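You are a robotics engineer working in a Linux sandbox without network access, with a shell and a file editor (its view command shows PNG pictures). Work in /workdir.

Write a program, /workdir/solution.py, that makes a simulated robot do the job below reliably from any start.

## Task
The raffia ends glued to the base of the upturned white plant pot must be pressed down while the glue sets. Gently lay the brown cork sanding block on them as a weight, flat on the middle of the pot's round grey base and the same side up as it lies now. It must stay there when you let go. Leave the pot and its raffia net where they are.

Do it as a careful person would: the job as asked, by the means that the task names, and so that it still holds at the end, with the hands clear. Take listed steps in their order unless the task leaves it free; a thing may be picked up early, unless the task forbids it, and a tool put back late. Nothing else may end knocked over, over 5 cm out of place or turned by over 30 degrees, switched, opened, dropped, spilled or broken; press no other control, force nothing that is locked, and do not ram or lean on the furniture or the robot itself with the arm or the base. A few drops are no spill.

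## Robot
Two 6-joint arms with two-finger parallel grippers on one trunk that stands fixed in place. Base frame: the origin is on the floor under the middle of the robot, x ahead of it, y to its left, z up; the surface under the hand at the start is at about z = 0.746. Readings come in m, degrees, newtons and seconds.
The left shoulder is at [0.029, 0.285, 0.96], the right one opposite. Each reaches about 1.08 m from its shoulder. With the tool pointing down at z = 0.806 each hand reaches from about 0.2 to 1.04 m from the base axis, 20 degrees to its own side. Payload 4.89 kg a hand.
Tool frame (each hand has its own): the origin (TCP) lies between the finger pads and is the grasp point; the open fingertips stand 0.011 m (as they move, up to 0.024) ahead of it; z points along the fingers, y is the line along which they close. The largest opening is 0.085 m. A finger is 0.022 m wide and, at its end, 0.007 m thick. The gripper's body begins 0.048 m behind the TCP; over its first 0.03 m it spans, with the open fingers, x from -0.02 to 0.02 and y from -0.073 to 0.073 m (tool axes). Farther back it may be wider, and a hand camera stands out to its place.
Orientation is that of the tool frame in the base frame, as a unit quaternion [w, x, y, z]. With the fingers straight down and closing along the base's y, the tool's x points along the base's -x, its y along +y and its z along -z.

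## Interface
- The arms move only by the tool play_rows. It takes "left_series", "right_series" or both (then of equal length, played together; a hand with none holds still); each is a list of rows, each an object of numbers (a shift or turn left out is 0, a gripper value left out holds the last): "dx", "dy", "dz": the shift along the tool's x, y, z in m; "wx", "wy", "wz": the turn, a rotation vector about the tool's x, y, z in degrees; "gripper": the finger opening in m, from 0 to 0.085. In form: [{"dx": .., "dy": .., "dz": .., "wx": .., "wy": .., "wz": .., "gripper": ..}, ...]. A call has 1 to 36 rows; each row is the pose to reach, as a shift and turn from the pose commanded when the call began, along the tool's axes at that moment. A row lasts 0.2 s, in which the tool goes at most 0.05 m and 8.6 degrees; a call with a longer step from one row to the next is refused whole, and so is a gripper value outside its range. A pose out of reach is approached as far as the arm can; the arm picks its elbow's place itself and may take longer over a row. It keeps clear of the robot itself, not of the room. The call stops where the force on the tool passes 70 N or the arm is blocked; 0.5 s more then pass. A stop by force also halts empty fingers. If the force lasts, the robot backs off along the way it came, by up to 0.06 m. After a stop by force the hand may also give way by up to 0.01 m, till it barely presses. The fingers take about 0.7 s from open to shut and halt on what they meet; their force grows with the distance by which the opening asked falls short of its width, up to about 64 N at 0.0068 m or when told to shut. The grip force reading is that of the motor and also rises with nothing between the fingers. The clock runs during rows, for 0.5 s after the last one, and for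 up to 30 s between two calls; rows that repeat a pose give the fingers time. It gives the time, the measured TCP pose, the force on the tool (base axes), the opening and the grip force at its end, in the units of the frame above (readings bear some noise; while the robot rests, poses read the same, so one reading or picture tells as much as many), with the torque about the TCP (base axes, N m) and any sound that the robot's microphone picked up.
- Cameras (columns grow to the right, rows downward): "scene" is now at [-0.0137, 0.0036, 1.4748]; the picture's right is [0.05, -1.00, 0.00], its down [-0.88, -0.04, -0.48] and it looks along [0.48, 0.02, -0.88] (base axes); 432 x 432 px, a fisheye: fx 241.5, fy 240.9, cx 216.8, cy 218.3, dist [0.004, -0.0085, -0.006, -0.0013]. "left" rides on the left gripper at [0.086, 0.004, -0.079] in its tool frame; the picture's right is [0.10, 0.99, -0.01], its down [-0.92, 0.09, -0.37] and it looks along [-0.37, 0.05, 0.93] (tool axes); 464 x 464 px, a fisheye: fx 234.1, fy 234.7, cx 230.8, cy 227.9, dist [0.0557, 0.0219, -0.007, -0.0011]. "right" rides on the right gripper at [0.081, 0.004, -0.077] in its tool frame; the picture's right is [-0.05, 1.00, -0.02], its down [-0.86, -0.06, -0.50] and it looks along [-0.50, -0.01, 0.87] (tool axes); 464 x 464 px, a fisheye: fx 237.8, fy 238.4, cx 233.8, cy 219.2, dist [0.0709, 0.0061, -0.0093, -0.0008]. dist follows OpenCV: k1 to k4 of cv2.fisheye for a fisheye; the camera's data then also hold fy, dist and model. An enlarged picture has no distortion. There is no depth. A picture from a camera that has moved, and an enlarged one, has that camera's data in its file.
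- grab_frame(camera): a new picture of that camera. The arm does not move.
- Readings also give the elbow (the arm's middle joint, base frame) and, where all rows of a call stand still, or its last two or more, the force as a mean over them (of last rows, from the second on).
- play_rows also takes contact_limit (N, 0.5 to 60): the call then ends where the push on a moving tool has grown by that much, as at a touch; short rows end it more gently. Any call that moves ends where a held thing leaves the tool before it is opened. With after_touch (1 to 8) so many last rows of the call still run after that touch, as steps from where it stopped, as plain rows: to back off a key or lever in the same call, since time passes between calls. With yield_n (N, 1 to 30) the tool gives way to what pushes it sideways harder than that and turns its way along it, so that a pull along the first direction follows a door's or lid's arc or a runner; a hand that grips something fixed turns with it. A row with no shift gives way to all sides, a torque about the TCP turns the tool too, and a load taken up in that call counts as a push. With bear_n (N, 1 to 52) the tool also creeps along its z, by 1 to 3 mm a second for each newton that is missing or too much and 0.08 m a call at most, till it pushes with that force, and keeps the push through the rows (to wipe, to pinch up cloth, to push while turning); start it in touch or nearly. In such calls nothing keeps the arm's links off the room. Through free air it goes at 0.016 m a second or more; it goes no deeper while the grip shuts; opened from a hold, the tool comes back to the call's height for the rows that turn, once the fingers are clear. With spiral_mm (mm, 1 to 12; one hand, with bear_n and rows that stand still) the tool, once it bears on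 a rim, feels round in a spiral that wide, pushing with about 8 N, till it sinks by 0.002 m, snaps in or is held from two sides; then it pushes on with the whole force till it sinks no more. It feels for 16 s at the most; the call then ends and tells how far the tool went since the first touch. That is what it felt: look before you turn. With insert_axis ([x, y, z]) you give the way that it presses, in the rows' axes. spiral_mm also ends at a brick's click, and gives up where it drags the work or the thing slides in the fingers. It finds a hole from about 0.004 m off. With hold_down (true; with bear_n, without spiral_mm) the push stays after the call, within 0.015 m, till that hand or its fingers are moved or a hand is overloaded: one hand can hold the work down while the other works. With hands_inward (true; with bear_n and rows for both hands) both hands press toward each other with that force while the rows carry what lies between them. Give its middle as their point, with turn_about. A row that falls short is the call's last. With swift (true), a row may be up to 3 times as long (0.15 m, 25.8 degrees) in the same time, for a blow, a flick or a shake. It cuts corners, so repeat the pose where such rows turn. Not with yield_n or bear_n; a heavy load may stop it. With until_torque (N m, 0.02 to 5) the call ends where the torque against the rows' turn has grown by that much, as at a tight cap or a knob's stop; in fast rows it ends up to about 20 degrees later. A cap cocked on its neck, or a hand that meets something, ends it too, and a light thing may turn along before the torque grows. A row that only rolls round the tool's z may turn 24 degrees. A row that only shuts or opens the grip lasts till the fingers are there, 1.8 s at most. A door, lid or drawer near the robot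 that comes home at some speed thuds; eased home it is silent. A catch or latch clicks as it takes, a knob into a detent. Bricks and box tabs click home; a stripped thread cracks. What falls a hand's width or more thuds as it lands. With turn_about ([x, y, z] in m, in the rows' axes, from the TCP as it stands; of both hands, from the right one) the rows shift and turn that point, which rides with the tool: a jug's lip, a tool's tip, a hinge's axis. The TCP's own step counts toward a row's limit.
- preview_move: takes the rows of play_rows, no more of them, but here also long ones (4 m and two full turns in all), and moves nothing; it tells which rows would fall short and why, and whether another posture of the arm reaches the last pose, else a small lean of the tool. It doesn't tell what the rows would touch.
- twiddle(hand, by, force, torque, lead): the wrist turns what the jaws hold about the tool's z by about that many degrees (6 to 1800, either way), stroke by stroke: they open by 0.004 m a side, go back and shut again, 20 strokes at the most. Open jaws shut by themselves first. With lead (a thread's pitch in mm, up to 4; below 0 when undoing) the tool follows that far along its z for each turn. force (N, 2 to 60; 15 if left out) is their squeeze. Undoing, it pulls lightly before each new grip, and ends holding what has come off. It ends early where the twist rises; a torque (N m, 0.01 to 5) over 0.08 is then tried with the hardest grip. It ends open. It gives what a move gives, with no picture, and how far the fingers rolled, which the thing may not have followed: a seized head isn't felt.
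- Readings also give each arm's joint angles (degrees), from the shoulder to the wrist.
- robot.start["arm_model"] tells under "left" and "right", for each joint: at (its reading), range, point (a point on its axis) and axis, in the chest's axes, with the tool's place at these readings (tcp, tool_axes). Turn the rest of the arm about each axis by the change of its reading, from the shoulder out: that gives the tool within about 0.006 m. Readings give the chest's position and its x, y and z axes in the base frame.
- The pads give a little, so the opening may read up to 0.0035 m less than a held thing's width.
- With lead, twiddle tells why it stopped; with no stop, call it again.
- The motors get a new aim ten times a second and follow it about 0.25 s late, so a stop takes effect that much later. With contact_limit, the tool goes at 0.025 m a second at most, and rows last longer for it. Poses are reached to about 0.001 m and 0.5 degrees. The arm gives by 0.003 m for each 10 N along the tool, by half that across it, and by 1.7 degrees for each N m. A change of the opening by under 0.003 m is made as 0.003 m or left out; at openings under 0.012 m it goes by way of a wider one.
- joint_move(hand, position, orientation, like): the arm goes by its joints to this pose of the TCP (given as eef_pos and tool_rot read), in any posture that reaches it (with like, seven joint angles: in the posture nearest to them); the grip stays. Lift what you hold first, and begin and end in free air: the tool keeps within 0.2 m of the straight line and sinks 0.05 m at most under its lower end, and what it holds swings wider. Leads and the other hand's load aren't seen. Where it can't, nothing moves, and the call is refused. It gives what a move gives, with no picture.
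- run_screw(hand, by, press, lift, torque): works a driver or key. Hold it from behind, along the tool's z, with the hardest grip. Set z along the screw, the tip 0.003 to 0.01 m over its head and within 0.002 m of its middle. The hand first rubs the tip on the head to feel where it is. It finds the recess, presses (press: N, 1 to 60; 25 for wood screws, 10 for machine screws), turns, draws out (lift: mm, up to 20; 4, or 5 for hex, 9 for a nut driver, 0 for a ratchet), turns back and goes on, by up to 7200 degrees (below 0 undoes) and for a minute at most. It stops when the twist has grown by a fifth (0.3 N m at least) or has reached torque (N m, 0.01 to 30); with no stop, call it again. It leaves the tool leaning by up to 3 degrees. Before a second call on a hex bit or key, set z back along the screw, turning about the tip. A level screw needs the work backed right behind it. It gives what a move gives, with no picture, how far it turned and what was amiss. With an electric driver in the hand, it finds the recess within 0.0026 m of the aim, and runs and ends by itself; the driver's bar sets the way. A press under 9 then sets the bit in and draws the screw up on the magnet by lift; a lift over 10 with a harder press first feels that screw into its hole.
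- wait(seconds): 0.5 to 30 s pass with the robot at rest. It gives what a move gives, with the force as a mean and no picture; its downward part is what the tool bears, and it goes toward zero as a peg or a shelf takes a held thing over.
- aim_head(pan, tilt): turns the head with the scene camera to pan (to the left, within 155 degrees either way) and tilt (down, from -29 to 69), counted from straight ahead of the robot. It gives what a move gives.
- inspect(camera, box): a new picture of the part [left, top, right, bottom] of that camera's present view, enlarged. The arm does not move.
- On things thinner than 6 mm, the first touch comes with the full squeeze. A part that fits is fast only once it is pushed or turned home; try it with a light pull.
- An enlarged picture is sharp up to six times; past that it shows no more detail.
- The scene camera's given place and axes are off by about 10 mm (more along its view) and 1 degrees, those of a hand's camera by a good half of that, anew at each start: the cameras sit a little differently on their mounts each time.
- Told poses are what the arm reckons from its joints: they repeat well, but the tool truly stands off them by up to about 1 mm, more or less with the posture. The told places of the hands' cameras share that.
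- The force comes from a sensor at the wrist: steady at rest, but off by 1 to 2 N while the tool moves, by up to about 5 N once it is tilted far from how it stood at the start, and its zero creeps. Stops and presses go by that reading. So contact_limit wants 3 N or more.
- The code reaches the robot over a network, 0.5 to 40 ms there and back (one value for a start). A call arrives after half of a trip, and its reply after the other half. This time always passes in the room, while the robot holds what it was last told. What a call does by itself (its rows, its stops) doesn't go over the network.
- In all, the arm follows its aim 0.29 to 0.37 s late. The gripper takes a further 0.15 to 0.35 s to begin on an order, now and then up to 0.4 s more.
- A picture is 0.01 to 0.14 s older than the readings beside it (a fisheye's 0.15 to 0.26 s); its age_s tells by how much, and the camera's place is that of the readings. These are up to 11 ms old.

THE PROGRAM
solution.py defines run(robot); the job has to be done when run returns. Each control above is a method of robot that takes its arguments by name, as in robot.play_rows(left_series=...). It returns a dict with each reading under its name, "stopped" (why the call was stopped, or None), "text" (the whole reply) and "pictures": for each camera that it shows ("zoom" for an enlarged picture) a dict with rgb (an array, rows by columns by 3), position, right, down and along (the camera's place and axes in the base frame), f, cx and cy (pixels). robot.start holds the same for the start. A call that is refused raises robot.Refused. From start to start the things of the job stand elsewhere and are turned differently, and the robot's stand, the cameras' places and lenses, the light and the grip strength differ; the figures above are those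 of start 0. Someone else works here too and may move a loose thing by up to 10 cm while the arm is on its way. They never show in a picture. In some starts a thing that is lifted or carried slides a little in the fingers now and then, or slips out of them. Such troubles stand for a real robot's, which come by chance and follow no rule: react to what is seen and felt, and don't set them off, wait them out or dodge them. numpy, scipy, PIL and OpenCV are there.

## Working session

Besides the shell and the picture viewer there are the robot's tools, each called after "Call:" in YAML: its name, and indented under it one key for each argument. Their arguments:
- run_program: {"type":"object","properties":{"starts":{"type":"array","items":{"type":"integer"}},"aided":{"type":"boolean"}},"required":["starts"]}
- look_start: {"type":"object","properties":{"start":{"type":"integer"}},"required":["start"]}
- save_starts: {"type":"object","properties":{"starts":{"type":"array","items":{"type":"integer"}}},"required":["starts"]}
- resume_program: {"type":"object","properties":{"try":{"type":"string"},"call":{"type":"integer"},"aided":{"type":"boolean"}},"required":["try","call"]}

Start 0 reads:
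time_s: 0.0
left_eef_pos: [0.5329, 0.1744, 1.1682]
left_tool_rot: [0.0, 0.0, 1.0, 0.0]
left_contact_force: [0.0, 0.0, 0.0]
left_wrist_torque: [0.0, 0.0, 0.0]
left_finger_gap: 0.0853
left_finger_force: 0.1
left_joint angles: [12.9, 3.3, 0.0, 82.9, 86.2, 90.0, 12.9]
left_elbow: [0.0819, 0.408, 1.3841]
right_eef_pos: [0.6054, -0.3176, 1.1244]
right_tool_rot: [0.0, 0.001, 1.0, 0.0]
right_contact_force: [0.0, 0.0, 0.0]
right_wrist_torque: [0.0, 0.0, 0.0]
right_finger_gap: 0.0853
right_finger_force: 0.1
right_joint angles: [-3.3, 6.3, 0.0, 86.0, 92.4, 90.0, -3.2]
right_elbow: [0.1071, -0.416, 1.382]
chest position: [0.0002, -0.0001, 0.96]
chest axes: [[1.0, -0.0003, 0.0], [0.0003, 1.0, 0.0], [0.0, 0.0, 1.0]]
head pan, tilt: [2.9, 61.4]
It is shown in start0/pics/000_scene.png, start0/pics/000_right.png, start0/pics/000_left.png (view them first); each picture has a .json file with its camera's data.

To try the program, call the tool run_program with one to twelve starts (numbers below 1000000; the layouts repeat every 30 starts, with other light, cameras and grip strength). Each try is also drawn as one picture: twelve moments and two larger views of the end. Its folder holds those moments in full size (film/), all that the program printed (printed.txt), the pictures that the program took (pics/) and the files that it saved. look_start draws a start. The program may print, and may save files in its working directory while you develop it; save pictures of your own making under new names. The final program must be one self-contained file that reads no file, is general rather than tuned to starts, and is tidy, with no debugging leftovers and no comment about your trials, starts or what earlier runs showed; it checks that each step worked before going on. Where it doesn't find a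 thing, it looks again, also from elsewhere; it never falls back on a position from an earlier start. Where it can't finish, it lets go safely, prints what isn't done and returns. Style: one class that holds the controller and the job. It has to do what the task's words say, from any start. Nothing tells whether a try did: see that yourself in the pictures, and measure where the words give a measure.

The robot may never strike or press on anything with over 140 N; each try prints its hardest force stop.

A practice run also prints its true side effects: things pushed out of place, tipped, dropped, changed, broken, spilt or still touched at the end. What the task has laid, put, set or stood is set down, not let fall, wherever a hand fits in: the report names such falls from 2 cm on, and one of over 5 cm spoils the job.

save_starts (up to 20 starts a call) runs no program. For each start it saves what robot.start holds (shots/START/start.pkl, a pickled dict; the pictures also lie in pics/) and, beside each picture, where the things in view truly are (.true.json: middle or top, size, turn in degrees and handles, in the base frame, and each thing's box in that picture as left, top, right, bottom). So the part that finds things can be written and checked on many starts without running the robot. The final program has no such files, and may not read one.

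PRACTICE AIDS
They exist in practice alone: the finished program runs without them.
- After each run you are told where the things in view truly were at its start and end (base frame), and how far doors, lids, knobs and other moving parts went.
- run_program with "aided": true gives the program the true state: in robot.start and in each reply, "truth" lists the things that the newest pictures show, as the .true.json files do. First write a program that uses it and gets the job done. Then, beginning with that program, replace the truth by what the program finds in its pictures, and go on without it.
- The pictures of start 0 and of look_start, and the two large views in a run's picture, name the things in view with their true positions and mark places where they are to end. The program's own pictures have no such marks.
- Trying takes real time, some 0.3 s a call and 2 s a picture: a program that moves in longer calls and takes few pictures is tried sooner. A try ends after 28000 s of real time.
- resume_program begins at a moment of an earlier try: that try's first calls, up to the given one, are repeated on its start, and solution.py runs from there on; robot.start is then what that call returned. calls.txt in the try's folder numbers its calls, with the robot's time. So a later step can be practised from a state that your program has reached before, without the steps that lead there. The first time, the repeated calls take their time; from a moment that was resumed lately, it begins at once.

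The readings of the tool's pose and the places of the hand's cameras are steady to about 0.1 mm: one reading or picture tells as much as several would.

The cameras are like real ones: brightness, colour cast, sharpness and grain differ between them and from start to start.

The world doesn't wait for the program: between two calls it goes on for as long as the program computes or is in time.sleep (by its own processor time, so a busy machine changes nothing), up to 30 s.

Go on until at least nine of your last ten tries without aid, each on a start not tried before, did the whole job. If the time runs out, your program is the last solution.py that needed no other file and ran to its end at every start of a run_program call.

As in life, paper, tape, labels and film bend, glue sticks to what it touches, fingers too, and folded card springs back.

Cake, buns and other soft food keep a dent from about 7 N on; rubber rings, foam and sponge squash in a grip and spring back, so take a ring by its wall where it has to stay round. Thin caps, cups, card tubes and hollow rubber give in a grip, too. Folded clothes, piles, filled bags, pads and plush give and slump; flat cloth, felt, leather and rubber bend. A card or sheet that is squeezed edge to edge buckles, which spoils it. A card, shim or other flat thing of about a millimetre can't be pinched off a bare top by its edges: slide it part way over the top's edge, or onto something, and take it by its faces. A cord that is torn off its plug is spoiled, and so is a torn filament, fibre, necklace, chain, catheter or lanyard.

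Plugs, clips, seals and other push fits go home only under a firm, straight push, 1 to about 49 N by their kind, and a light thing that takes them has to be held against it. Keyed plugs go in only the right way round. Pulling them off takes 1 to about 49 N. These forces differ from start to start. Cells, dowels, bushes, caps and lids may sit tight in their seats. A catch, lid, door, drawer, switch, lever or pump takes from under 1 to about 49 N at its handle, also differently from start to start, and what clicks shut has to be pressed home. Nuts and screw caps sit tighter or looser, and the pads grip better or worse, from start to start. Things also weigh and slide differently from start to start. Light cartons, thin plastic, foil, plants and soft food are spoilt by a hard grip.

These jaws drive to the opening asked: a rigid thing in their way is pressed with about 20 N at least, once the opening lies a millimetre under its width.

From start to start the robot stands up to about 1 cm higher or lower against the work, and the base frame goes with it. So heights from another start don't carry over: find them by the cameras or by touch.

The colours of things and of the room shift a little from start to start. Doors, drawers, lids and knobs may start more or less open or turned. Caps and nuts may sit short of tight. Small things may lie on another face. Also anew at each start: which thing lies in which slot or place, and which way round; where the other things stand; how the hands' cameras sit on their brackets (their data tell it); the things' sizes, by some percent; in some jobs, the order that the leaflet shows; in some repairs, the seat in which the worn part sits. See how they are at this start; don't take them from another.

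```bash
cd /workdir; ls -laR . | head -50; cat start0/pics/*.json; nproc; python3 -V
```

```text
.:
total 16
drwxr-xr-x  4 agent agent 4096 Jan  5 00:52 .
drwxr-xr-x 22 root  root  4096 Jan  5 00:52 ..
drwxr-xr-x  2 agent agent 4096 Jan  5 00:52 pics
drwxr-xr-x  3 agent agent 4096 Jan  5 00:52 start0

./pics:
total 8
drwxr-xr-x 2 agent agent 4096 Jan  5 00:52 .
drwxr-xr-x 4 agent agent 4096 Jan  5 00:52 ..

./start0:
total 12
drwxr-xr-x 3 agent agent 4096 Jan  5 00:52 .
drwxr-xr-x 4 agent agent 4096 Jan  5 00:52 ..
drwxr-xr-x 2 agent agent 4096 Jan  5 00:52 pics

./start0/pics:
total 980
drwxr-xr-x 2 agent agent   4096 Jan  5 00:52 .
drwxr-xr-x 3 agent agent   4096 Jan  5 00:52 ..
-rw-r--r-- 1 agent agent    274 Jan  1  1970 000_left.json
-rw-r--r-- 1 agent agent 329990 Jan  1  1970 000_left.png
-rw-r--r-- 1 agent agent    276 Jan  1  1970 000_right.json
-rw-r--r-- 1 agent agent 346479 Jan  1  1970 000_right.png
-rw-r--r-- 1 agent agent    275 Jan  1  1970 000_scene.json
-rw-r--r-- 1 agent agent 302351 Jan  1  1970 000_scene.png
{"position": [0.4465, 0.1768, 1.2483], "right": [-0.1062, 0.9943, 0.0113], "down": [0.9238, 0.0944, 0.3711], "along": [0.3679, 0.0498, -0.9285], "f": 234.1, "cx": 230.8, "cy": 227.9, "fy": 234.7, "dist": [0.0557, 0.0219, -0.007, -0.0011], "model": "fisheye", "age_s": 0.188}{"position": [0.5261, -0.3136, 1.202], "right": [0.0551, 0.9982, 0.0239], "down": [0.8644, -0.0596, 0.4993], "along": [0.4998, -0.0069, -0.8661], "f": 237.8, "cx": 233.8, "cy": 219.2, "fy": 238.4, "dist": [0.0709, 0.0061, -0.0093, -0.0008], "model": "fisheye", "age_s": 0.194}{"position": [-0.0137, 0.0036, 1.4748], "right": [0.0497, -0.9988, 0.0], "down": [-0.8765, -0.0436, -0.4795], "along": [0.4789, 0.0238, -0.8776], "f": 241.5, "cx": 216.8, "cy": 218.3, "fy": 240.9, "dist":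 [0.004, -0.0085, -0.006, -0.0013], "model": "fisheye", "age_s": 0.191}2
Python 3.13.15
```

View /workdir/start0/pics/000_scene.png

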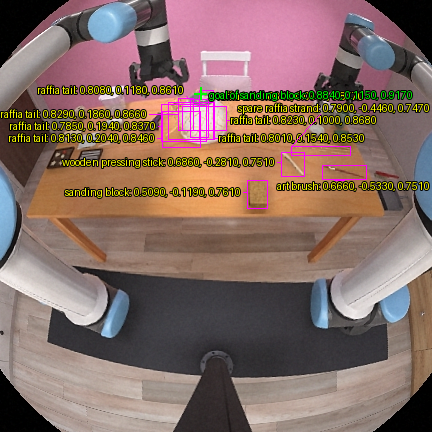

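View /workdir/start0/pics/000_right.png

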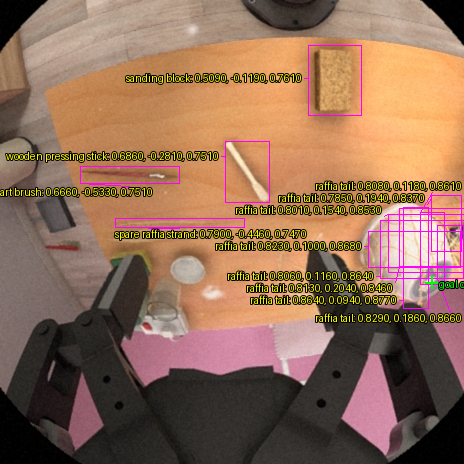

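View /workdir/start0/pics/000_left.png

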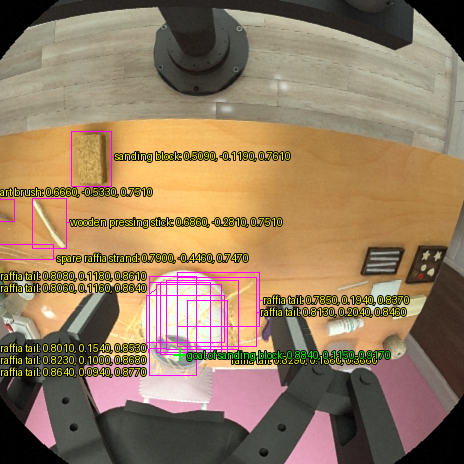

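Call:
save_starts:
  starts: [0,1,2,3,4,5,6,7,8,9,10,11,12,13,14,15]

```text
shots/0: start.pkl, pics/000_scene.true.json, pics/000_right.true.json, pics/000_left.true.json
shots/1: start.pkl, pics/000_scene.true.json, pics/000_right.true.json, pics/000_left.true.json
shots/2: start.pkl, pics/000_scene.true.json, pics/000_right.true.json, pics/000_left.true.json
shots/3: start.pkl, pics/000_scene.true.json, pics/000_right.true.json, pics/000_left.true.json
shots/4: start.pkl, pics/000_scene.true.json, pics/000_right.true.json, pics/000_left.true.json
shots/5: start.pkl, pics/000_scene.true.json, pics/000_right.true.json, pics/000_left.true.json
shots/6: start.pkl, pics/000_scene.true.json, pics/000_right.true.json, pics/000_left.true.json
shots/7: start.pkl, pics/000_scene.true.json, pics/000_right.true.json, pics/000_left.true.json
shots/8: start.pkl, pics/000_scene.true.json, pics/000_right.true.json, pics/000_left.true.json
shots/9: start.pkl, pics/000_scene.true.json, pics/000_right.true.json, pics/000_left.true.json
shots/10: start.pkl, 
shots/11: start.pkl, pics/000_scene.true.json, pics/000_right.true.json, pics/000_left.true.json
shots/12: start.pkl, pics/000_scene.true.json, pics/000_right.true.json, pics/000_left.true.json
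shots/13: start.pkl, pics/000_scene.true.json, pics/000_right.true.json, pics/000_left.true.json
shots/14: start.pkl, pics/000_scene.true.json, pics/000_right.true.json, pics/000_left.true.json
shots/15: start.pkl, pics/000_scene.true.json, pics/000_right.true.json, pics/000_left.true.json
```

```bash
cd /workdir; ls -R shots | head -30; cat shots/0/pics/*scene.true.json
```

```text
shots:
0
1
10
11
12
13
14
15
2
3
4
5
6
7
8
9

shots/0:
pics
start.pkl

shots/0/pics:
000_left.json
000_left.png
000_left.true.json
000_right.json
000_right.png
000_right.true.json
000_scene.json
{"time_s": 0.0, "things": [{"name": "sanding block", "centre": [0.509, -0.119, 0.761], "size": [0.11, 0.062, 0.03], "yaw": -178.0, "tilt": 0, "foot_top_z": [0.746, 0.776], "box": [247, 180, 267, 208]}, {"name": "white plant pot base", "top": [0.884, 0.115, 0.917], "size": [0.07, 0.07], "yaw": -87.0}, {"name": "wooden pressing stick", "centre": [0.686, -0.281, 0.751], "size": [0.15, 0.02, 0.011], "yaw": 30.0, "tilt": 0, "foot_top_z": [0.746, 0.757], "box": [281, 152, 304, 176]}, {"name": "raffia tail", "centre": [0.806, 0.116, 0.864], "corners": [[0.848, 0.204, 0.933], [0.825, 0.193, 0.9], [0.789, 0.058, 0.817], [0.81, 0.041, 0.769]], "top_z": 0.933}, {"name": "raffia tail", "centre": [0.801, 0.154, 0.853], "corners": [[0.838, 0.241, 0.932], [0.831, 0.239, 0.911], [0.785, 0.07, 0.786], [0.796, 0.059, 0.769]], "top_z": 0.932, "box": [168, 102, 214, 139]}, {"name": "raffia tail", "centre": [0.785, 0.194, 0.837], "corners": [[0.807, 0.117, 0.904], [0.762, 0.293, 0.748], [0.762, 0.293, 0.748], [0.807, 0.117, 0.904]], "top_z": 0.909, "box": [162, 111, 200, 147]}, {"name": "raffia tail", "centre": [0.808, 0.118, 0.861], "corners": [[0.877, 0.133, 0.92], [0.798, 0.174, 0.769], [0.777, 0.117, 0.835], [0.825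, 0.088, 0.921]], "top_z": 0.923, "box": [190, 99, 208, 137]}, {"name": "raffia tail", "centre": [0.829, 0.186, 0.866], "corners": [[0.872, 0.215, 0.905], [0.837, 0.22, 0.788], [0.793, 0.184, 0.841], [0.815, 0.146, 0.92]], "top_z": 0.943, "box": [178, 98, 193, 130]}, {"name": "raffia tail", "centre": [0.823, 0.1, 0.868], "corners": [[0.86, 0.216, 0.871], [0.86, 0.216, 0.871], [0.816, 0.029, 0.821], [0.856, 0.014, 0.769]], "top_z": 0.919, "box": [182, 106, 226, 130]}, {"name": "raffia tail", "centre": [0.813, 0.204, 0.846], "corners": [[0.848, 0.286, 0.867], [0.848, 0.286, 0.867], [0.783, 0.089, 0.769], [0.783, 0.089, 0.769]], "top_z": 0.916, "box": [161, 104, 206, 141]}, {"name": "art brush", "centre": [0.666, -0.533, 0.751], "size": [0.225, 0.009, 0.01], "yaw": 81.0, "tilt": 0, "foot_top_z": [0.746, 0.756], "box": [322, 165, 366, 179]}, {"name": "spare raffia strand", "centre": [0.79, -0.446, 0.747], "corners": [[0.792, -0.291, 0.747], [0.792, -0.291, 0.747], [0.788, -0.602, 0.747], [0.788, -0.602, 0.747]], "top_z": 0.747, "box": [291, 146, 350, 155]}, {"name": "raffia tail", "centre": [0.864, 0.094, 0.877], "corners": [[1.003, 0.131, 0.873], [0.781, 0.129, 0.769], [0.782, 0.08, 0.828], [1.003, 0.131, 0.873]], "top_z": 0.922, "box": [199, 90, 213, 139]}]}
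```

```bash
cd /workdir; cat > summ.py <<'E'
import pickle,json,glob,sys,numpy as np
from PIL import Image
ss=sorted(int(p.split('/')[1]) for p in glob.glob('shots/*'))
for s in ss:
    d=pickle.load(open(f'shots/{s}/start.pkl','rb'))
    if s==0: print(d.keys()); print(d['text']); print(d['arm_model']); print({k:v for k,v in d['pictures']['left'].items() if k!='rgb'})
    T={}
    for f in glob.glob(f'shots/{s}/pics/*.true.json'):
        for t in json.load(open(f))['things']: T[t['name']]=t
    print(s,d['left_eef_pos'],d['right_eef_pos'],d.get('head pan, tilt'),list(d['pictures']))
    for k in T:
        if 'block' in k or 'pot' in k: print('   ',{a:b for a,b in T[k].items() if a!='box'})
    print('   ',[ (k,T[k].get('centre')) for k in T if not('block' in k or 'pot' in k or 'tail' in k)])
for cam in ['scene','left','right']:
    ims=[Image.open(f'shots/{s}/pics/000_{cam}.png').resize((464,464)) for s in ss[:16]]
    M=Image.new('RGB',(464*4,464*4))
    for i,im in enumerate(ims): M.paste(im,(i%4*464,i//4*464))
    M.save(f'm_{cam}.png')
E
python3 summ.py; ls shots/10/pics
```

```text
dict_keys(['stopped', 'text', 'time_s', 'left_eef_pos', 'left_tool_rot', 'left_contact_force', 'left_wrist_torque', 'left_finger_gap', 'left_finger_force', 'left_joint angles', 'left_elbow', 'right_eef_pos', 'right_tool_rot', 'right_contact_force', 'right_wrist_torque', 'right_finger_gap', 'right_finger_force', 'right_joint angles', 'right_elbow', 'chest position', 'chest axes', 'head pan, tilt', 'pictures', 'arm_model'])
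time_s: 0.0
left_eef_pos: [0.5329, 0.1744, 1.1682]
left_tool_rot: [0.0, 0.0, 1.0, 0.0]
left_contact_force: [0.0, 0.0, 0.0]
left_wrist_torque: [0.0, 0.0, 0.0]
left_finger_gap: 0.0853
left_finger_force: 0.1
left_joint angles: [12.9, 3.3, 0.0, 82.9, 86.2, 90.0, 12.9]
left_elbow: [0.0819, 0.408, 1.3841]
right_eef_pos: [0.6054, -0.3176, 1.1244]
right_tool_rot: [0.0, 0.001, 1.0, 0.0]
right_contact_force: [0.0, 0.0, 0.0]
right_wrist_torque: [0.0, 0.0, 0.0]
right_finger_gap: 0.0853
right_finger_force: 0.1
right_joint angles: [-3.3, 6.3, 0.0, 86.0, 92.4, 90.0, -3.2]
right_elbow: [0.1071, -0.416, 1.382]
chest position: [0.0002, -0.0001, 0.96]
chest axes: [[1.0, -0.0003, 0.0], [0.0003, 1.0, 0.0], [0.0, 0.0, 1.0]]
head pan, tilt: [2.9, 61.4]
{'left': {'at': [12.86, 3.28, 0.0, 82.92, 86.22, 90.0, 12.86], 'range': [[-170.0, 170.0], [-95.0, 112.0], [0.0, 0.0], [2.0, 164.0], [-66.0, 273.0], [-170.0, 170.0], [-175.0, 175.0]], 'point': [[0.06, 0.42, 0.0], [0.0293, 0.2855, 0.0], [0.0293, 0.2855, 0.0], [0.0822, 0.4078, 0.4243], [0.4635, 0.3207, 0.4502], [0.4352, 0.1969, 0.4502], [0.5327, 0.1746, 0.3503]], 'axis': [[0.0, 0.0, -1.0], [0.2226, 0.9749, 0.0], [0.0, 0.0, 0.0], [0.2226, 0.9749, 0.0], [-0.2226, -0.9749, 0.0], [0.9749, -0.2226, 0.0002], [-0.0002, 0.0001, 1.0]], 'slides': [False, False, False, False, False, False, False], 'tcp': [0.5328, 0.1746, 0.2082], 'tool_axes': [[-1.0, 0.0001, -0.0002], [0.0001, 1.0, -0.0001], [0.0002, -0.0001, -1.0]]}, 'right': {'at': [-3.32, 6.33, 0.0, 86.01, 92.38, 89.97, -3.23], 'range': [[-170.0, 170.0], [-95.0, 112.0], [0.0, 0.0], [2.0, 164.0], [-66.0, 273.0], [-170.0, 170.0], [-175.0, 175.0]], 'point': [[0.06, -0.42, 0.0], [0.068, -0.2822, 0.0], [0.068, -0.2822, 0.0], [0.1072, -0.4157, 0.4224], [0.4982, -0.4384, 0.4064], [0.5056, -0.3116, 0.4064], [0.6055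, -0.3174, 0.3064]], 'axis': [[0.0, 0.0, 1.0], [0.0579, 0.9983, 0.0], [0.0, 0.0, 0.0], [0.0579, 0.9983, 0.0], [-0.0579, -0.9983, 0.0], [-0.9983, 0.0579, -0.0006], [0.0006, 0.0005, -1.0]], 'slides': [False, False, False, False, False, False, False], 'tcp': [0.6055, -0.3173, 0.1644], 'tool_axes': [[-1.0, 0.0016, -0.0006], [0.0016, 1.0, 0.0005], [0.0006, 0.0005, -1.0]]}}
{'position': array([0.4465, 0.1768, 1.2483]), 'right': array([-0.1062,  0.9943,  0.0113]), 'down': array([0.9238, 0.0944, 0.3711]), 'along': array([ 0.3679,  0.0498, -0.9285]), 'f': 234.1, 'cx': 230.8, 'cy': 227.9, 'fy': 234.7, 'dist': array([ 0.0557,  0.0219, -0.007 , -0.0011]), 'model': 'fisheye', 'age_s': 0.188}
0 [0.5329, 0.1744, 1.1682] [0.6054, -0.3176, 1.1244] [2.9, 61.4] ['scene', 'right', 'left']
    {'name': 'sanding block', 'centre': [0.509, -0.119, 0.761], 'size': [0.11, 0.062, 0.03], 'yaw': -178.0, 'tilt': 0, 'foot_top_z': [0.746, 0.776]}
    {'name': 'white plant pot base', 'top': [0.884, 0.115, 0.917], 'size': [0.07, 0.07], 'yaw': -87.0}
    [('wooden pressing stick', [0.686, -0.281, 0.751]), ('art brush', [0.666, -0.533, 0.751]), ('spare raffia strand', [0.79, -0.446, 0.747])]
1 [0.5343, 0.1682, 1.1365] [0.5289, -0.1848, 1.1559] [24.3, 51.1] ['scene', 'right', 'left']
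    {'name': 'sanding block', 'centre': [0.718, -0.102, 0.761], 'size': [0.11, 0.062, 0.03], 'yaw': -78.0, 'tilt': 0, 'foot_top_z': [0.746, 0.776]}
    {'name': 'white plant pot base', 'top': [0.95, 0.077, 0.917], 'size': [0.07, 0.07], 'yaw': -93.0}
    []
2 [0.5825, 0.4155, 1.0874] [0.5971, -0.1967, 1.106] [21.9, 50.7] ['scene', 'right', 'left']
    {'name': 'sanding block', 'centre': [0.597, 0.141, 0.771], 'size': [0.11, 0.062, 0.03], 'yaw': 69.0, 'tilt': 0, 'foot_top_z': [0.756, 0.786]}
    {'name': 'white plant pot base', 'top': [0.924, 0.057, 0.926], 'size': [0.07, 0.07], 'yaw': -95.0}
    [('wooden pressing stick', [0.695, -0.326, 0.761]), ('glue stick', [0.812, 0.617, 0.763])]
3 [0.524, 0.3217, 1.1623] [0.5578, -0.0594, 1.0872] [-4.3, 45.5] ['scene', 'right', 'left']
    {'name': 'sanding block', 'centre': [0.518, 0.184, 0.775], 'size': [0.11, 0.062, 0.03], 'yaw': 25.0, 'tilt': 0, 'foot_top_z': [0.76, 0.79]}
    {'name': 'white plant pot base', 'top': [0.893, 0.127, 0.931], 'size': [0.07, 0.07], 'yaw': -91.0}
    [('wooden pressing stick', [0.693, -0.284, 0.765])]
4 [0.6591, 0.4346, 1.0833] [0.47, -0.0649, 1.1191] [17.7, 64.2] ['scene', 'right', 'left']
    {'name': 'sanding block', 'centre': [0.579, 0.2, 0.77], 'size': [0.11, 0.062, 0.03], 'yaw': 5.0, 'tilt': 0, 'foot_top_z': [0.755, 0.785]}
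    {'name': 'white plant pot base', 'top': [0.875, 0.111, 0.926], 'size': [0.07, 0.07], 'yaw': -91.0}
    [('glue stick', [0.742, 0.656, 0.763]), ('glue stick tray', [0.733, 0.658, 0.762])]
5 [0.4993, 0.2537, 1.1219] [0.5251, -0.1968, 1.1743] [13.0, 49.7] ['scene', 'right', 'left']
    {'name': 'sanding block', 'centre': [0.641, 0.055, 0.768], 'size': [0.11, 0.062, 0.03], 'yaw': -22.0, 'tilt': 0, 'foot_top_z': [0.753, 0.783]}
    {'name': 'white plant pot base', 'top': [0.883, 0.09, 0.924], 'size': [0.07, 0.07], 'yaw': -90.0}
    []
6 [0.5344, 0.2897, 1.121] [0.6179, -0.2229, 1.0788] [-21.4, 57.7] ['scene', 'right', 'left']
    {'name': 'sanding block', 'centre': [0.65, -0.176, 0.764], 'size': [0.11, 0.062, 0.03], 'yaw': 88.0, 'tilt': 0, 'foot_top_z': [0.749, 0.779]}
    {'name': 'white plant pot base', 'top': [0.9, 0.172, 0.92], 'size': [0.07, 0.07], 'yaw': -87.0}
    [('wooden pressing stick', [0.745, -0.229, 0.755]), ('spare raffia strand', [0.822, -0.407, 0.75]), ('art brush', [0.713, -0.469, 0.754])]
7 [0.5007, 0.2517, 1.1708] [0.6232, -0.2322, 1.1261] [24.1, 26.8] ['scene', 'right', 'left']
    {'name': 'sanding block', 'centre': [0.635, -0.09, 0.769], 'size': [0.11, 0.062, 0.03], 'yaw': -21.0, 'tilt': 0, 'foot_top_z': [0.754, 0.784]}
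    {'name': 'white plant pot base', 'top': [0.84, 0.2, 0.925], 'size': [0.07, 0.07], 'yaw': -84.0}
    [('wooden pressing stick', [0.707, -0.266, 0.76]), ('spare raffia strand', [0.8, -0.382, 0.755]), ('art brush', [0.719, -0.435, 0.759])]
8 [0.5065, 0.2398, 1.0865] [0.5327, -0.1748, 1.1024] [-1.2, 40.8] ['scene', 'right', 'left']
    {'name': 'sanding block', 'centre': [0.633, 0.097, 0.771], 'size': [0.11, 0.062, 0.03], 'yaw': -101.0, 'tilt': 0, 'foot_top_z': [0.756, 0.786]}
    {'name': 'white plant pot base', 'top': [0.928, 0.037, 0.927], 'size': [0.07, 0.07], 'yaw': -91.0}
    [('wooden pressing stick', [0.716, -0.36, 0.761])]
9 [0.5611, 0.2306, 1.1653] [0.5106, -0.2308, 1.1702] [3.9, 29.9] ['scene', 'right', 'left']
    {'name': 'sanding block', 'centre': [0.514, 0.066, 0.76], 'size': [0.11, 0.062, 0.03], 'yaw': 168.0, 'tilt': 0, 'foot_top_z': [0.745, 0.775]}
    {'name': 'white plant pot base', 'top': [0.865, 0.034, 0.916], 'size': [0.07, 0.07], 'yaw': -97.0}
    []
10 [0.6133, 0.1819, 1.0789] [0.56, -0.2864, 1.1508] [13.5, 38.5] ['scene', 'right', 'left']
    []
11 [0.5156, 0.2203, 1.0895] [0.543, -0.1423, 1.1242] [-3.5, 51.8] ['scene', 'right', 'left']
    {'name': 'sanding block', 'centre': [0.576, 0.051, 0.773], 'size': [0.11, 0.062, 0.03], 'yaw': -116.0, 'tilt': 0, 'foot_top_z': [0.758, 0.788]}
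    {'name': 'white plant pot base', 'top': [0.859, 0.075, 0.929], 'size': [0.07, 0.07], 'yaw': -90.0}
    [('wooden pressing stick', [0.646, -0.349, 0.764])]
12 [0.5575, 0.3529, 1.1288] [0.5382, -0.1548, 1.1534] [-12.4, 32.7] ['scene', 'right', 'left']
    {'name': 'sanding block', 'centre': [0.756, -0.021, 0.764], 'size': [0.11, 0.062, 0.03], 'yaw': 104.0, 'tilt': 0, 'foot_top_z': [0.749, 0.779]}
    {'name': 'white plant pot base', 'top': [0.889, 0.215, 0.92], 'size': [0.07, 0.07], 'yaw': -83.0}
    [('wooden pressing stick', [0.723, -0.208, 0.755])]
13 [0.5224, 0.2018, 1.1706] [0.6403, -0.3389, 1.1352] [-19.0, 63.4] ['scene', 'right', 'left']
    {'name': 'sanding block', 'centre': [0.441, -0.132, 0.77], 'size': [0.11, 0.062, 0.03], 'yaw': -8.0, 'tilt': 0, 'foot_top_z': [0.755, 0.785]}
    {'name': 'white plant pot base', 'top': [0.885, -0.009, 0.926], 'size': [0.07, 0.07], 'yaw': -96.0}
    [('wooden pressing stick', [0.683, -0.403, 0.761]), ('spare raffia strand', [0.704, -0.548, 0.756]), ('paint dish', [0.821, -0.497, 0.77])]
14 [0.6153, 0.2862, 1.1297] [0.5799, -0.2455, 1.0684] [17.5, 62.1] ['scene', 'right', 'left']
    {'name': 'sanding block', 'centre': [0.528, -0.098, 0.765], 'size': [0.11, 0.062, 0.03], 'yaw': 40.0, 'tilt': 0, 'foot_top_z': [0.75, 0.78]}
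    {'name': 'white plant pot base', 'top': [0.89, 0.067, 0.921], 'size': [0.07, 0.07], 'yaw': -91.0}
    [('wooden pressing stick', [0.679, -0.354, 0.756])]
15 [0.5338, 0.32, 1.1552] [0.535, -0.1654, 1.1754] [30.2, 51.5] ['scene', 'right', 'left']
    {'name': 'sanding block', 'centre': [0.481, 0.039, 0.765], 'size': [0.11, 0.062, 0.03], 'yaw': 68.0, 'tilt': 0, 'foot_top_z': [0.75, 0.78]}
    {'name': 'white plant pot base', 'top': [0.877, 0.033, 0.921], 'size': [0.07, 0.07], 'yaw': -96.0}
    []
000_left.json
000_left.png
000_right.json
000_right.png
000_scene.json
000_scene.png
```

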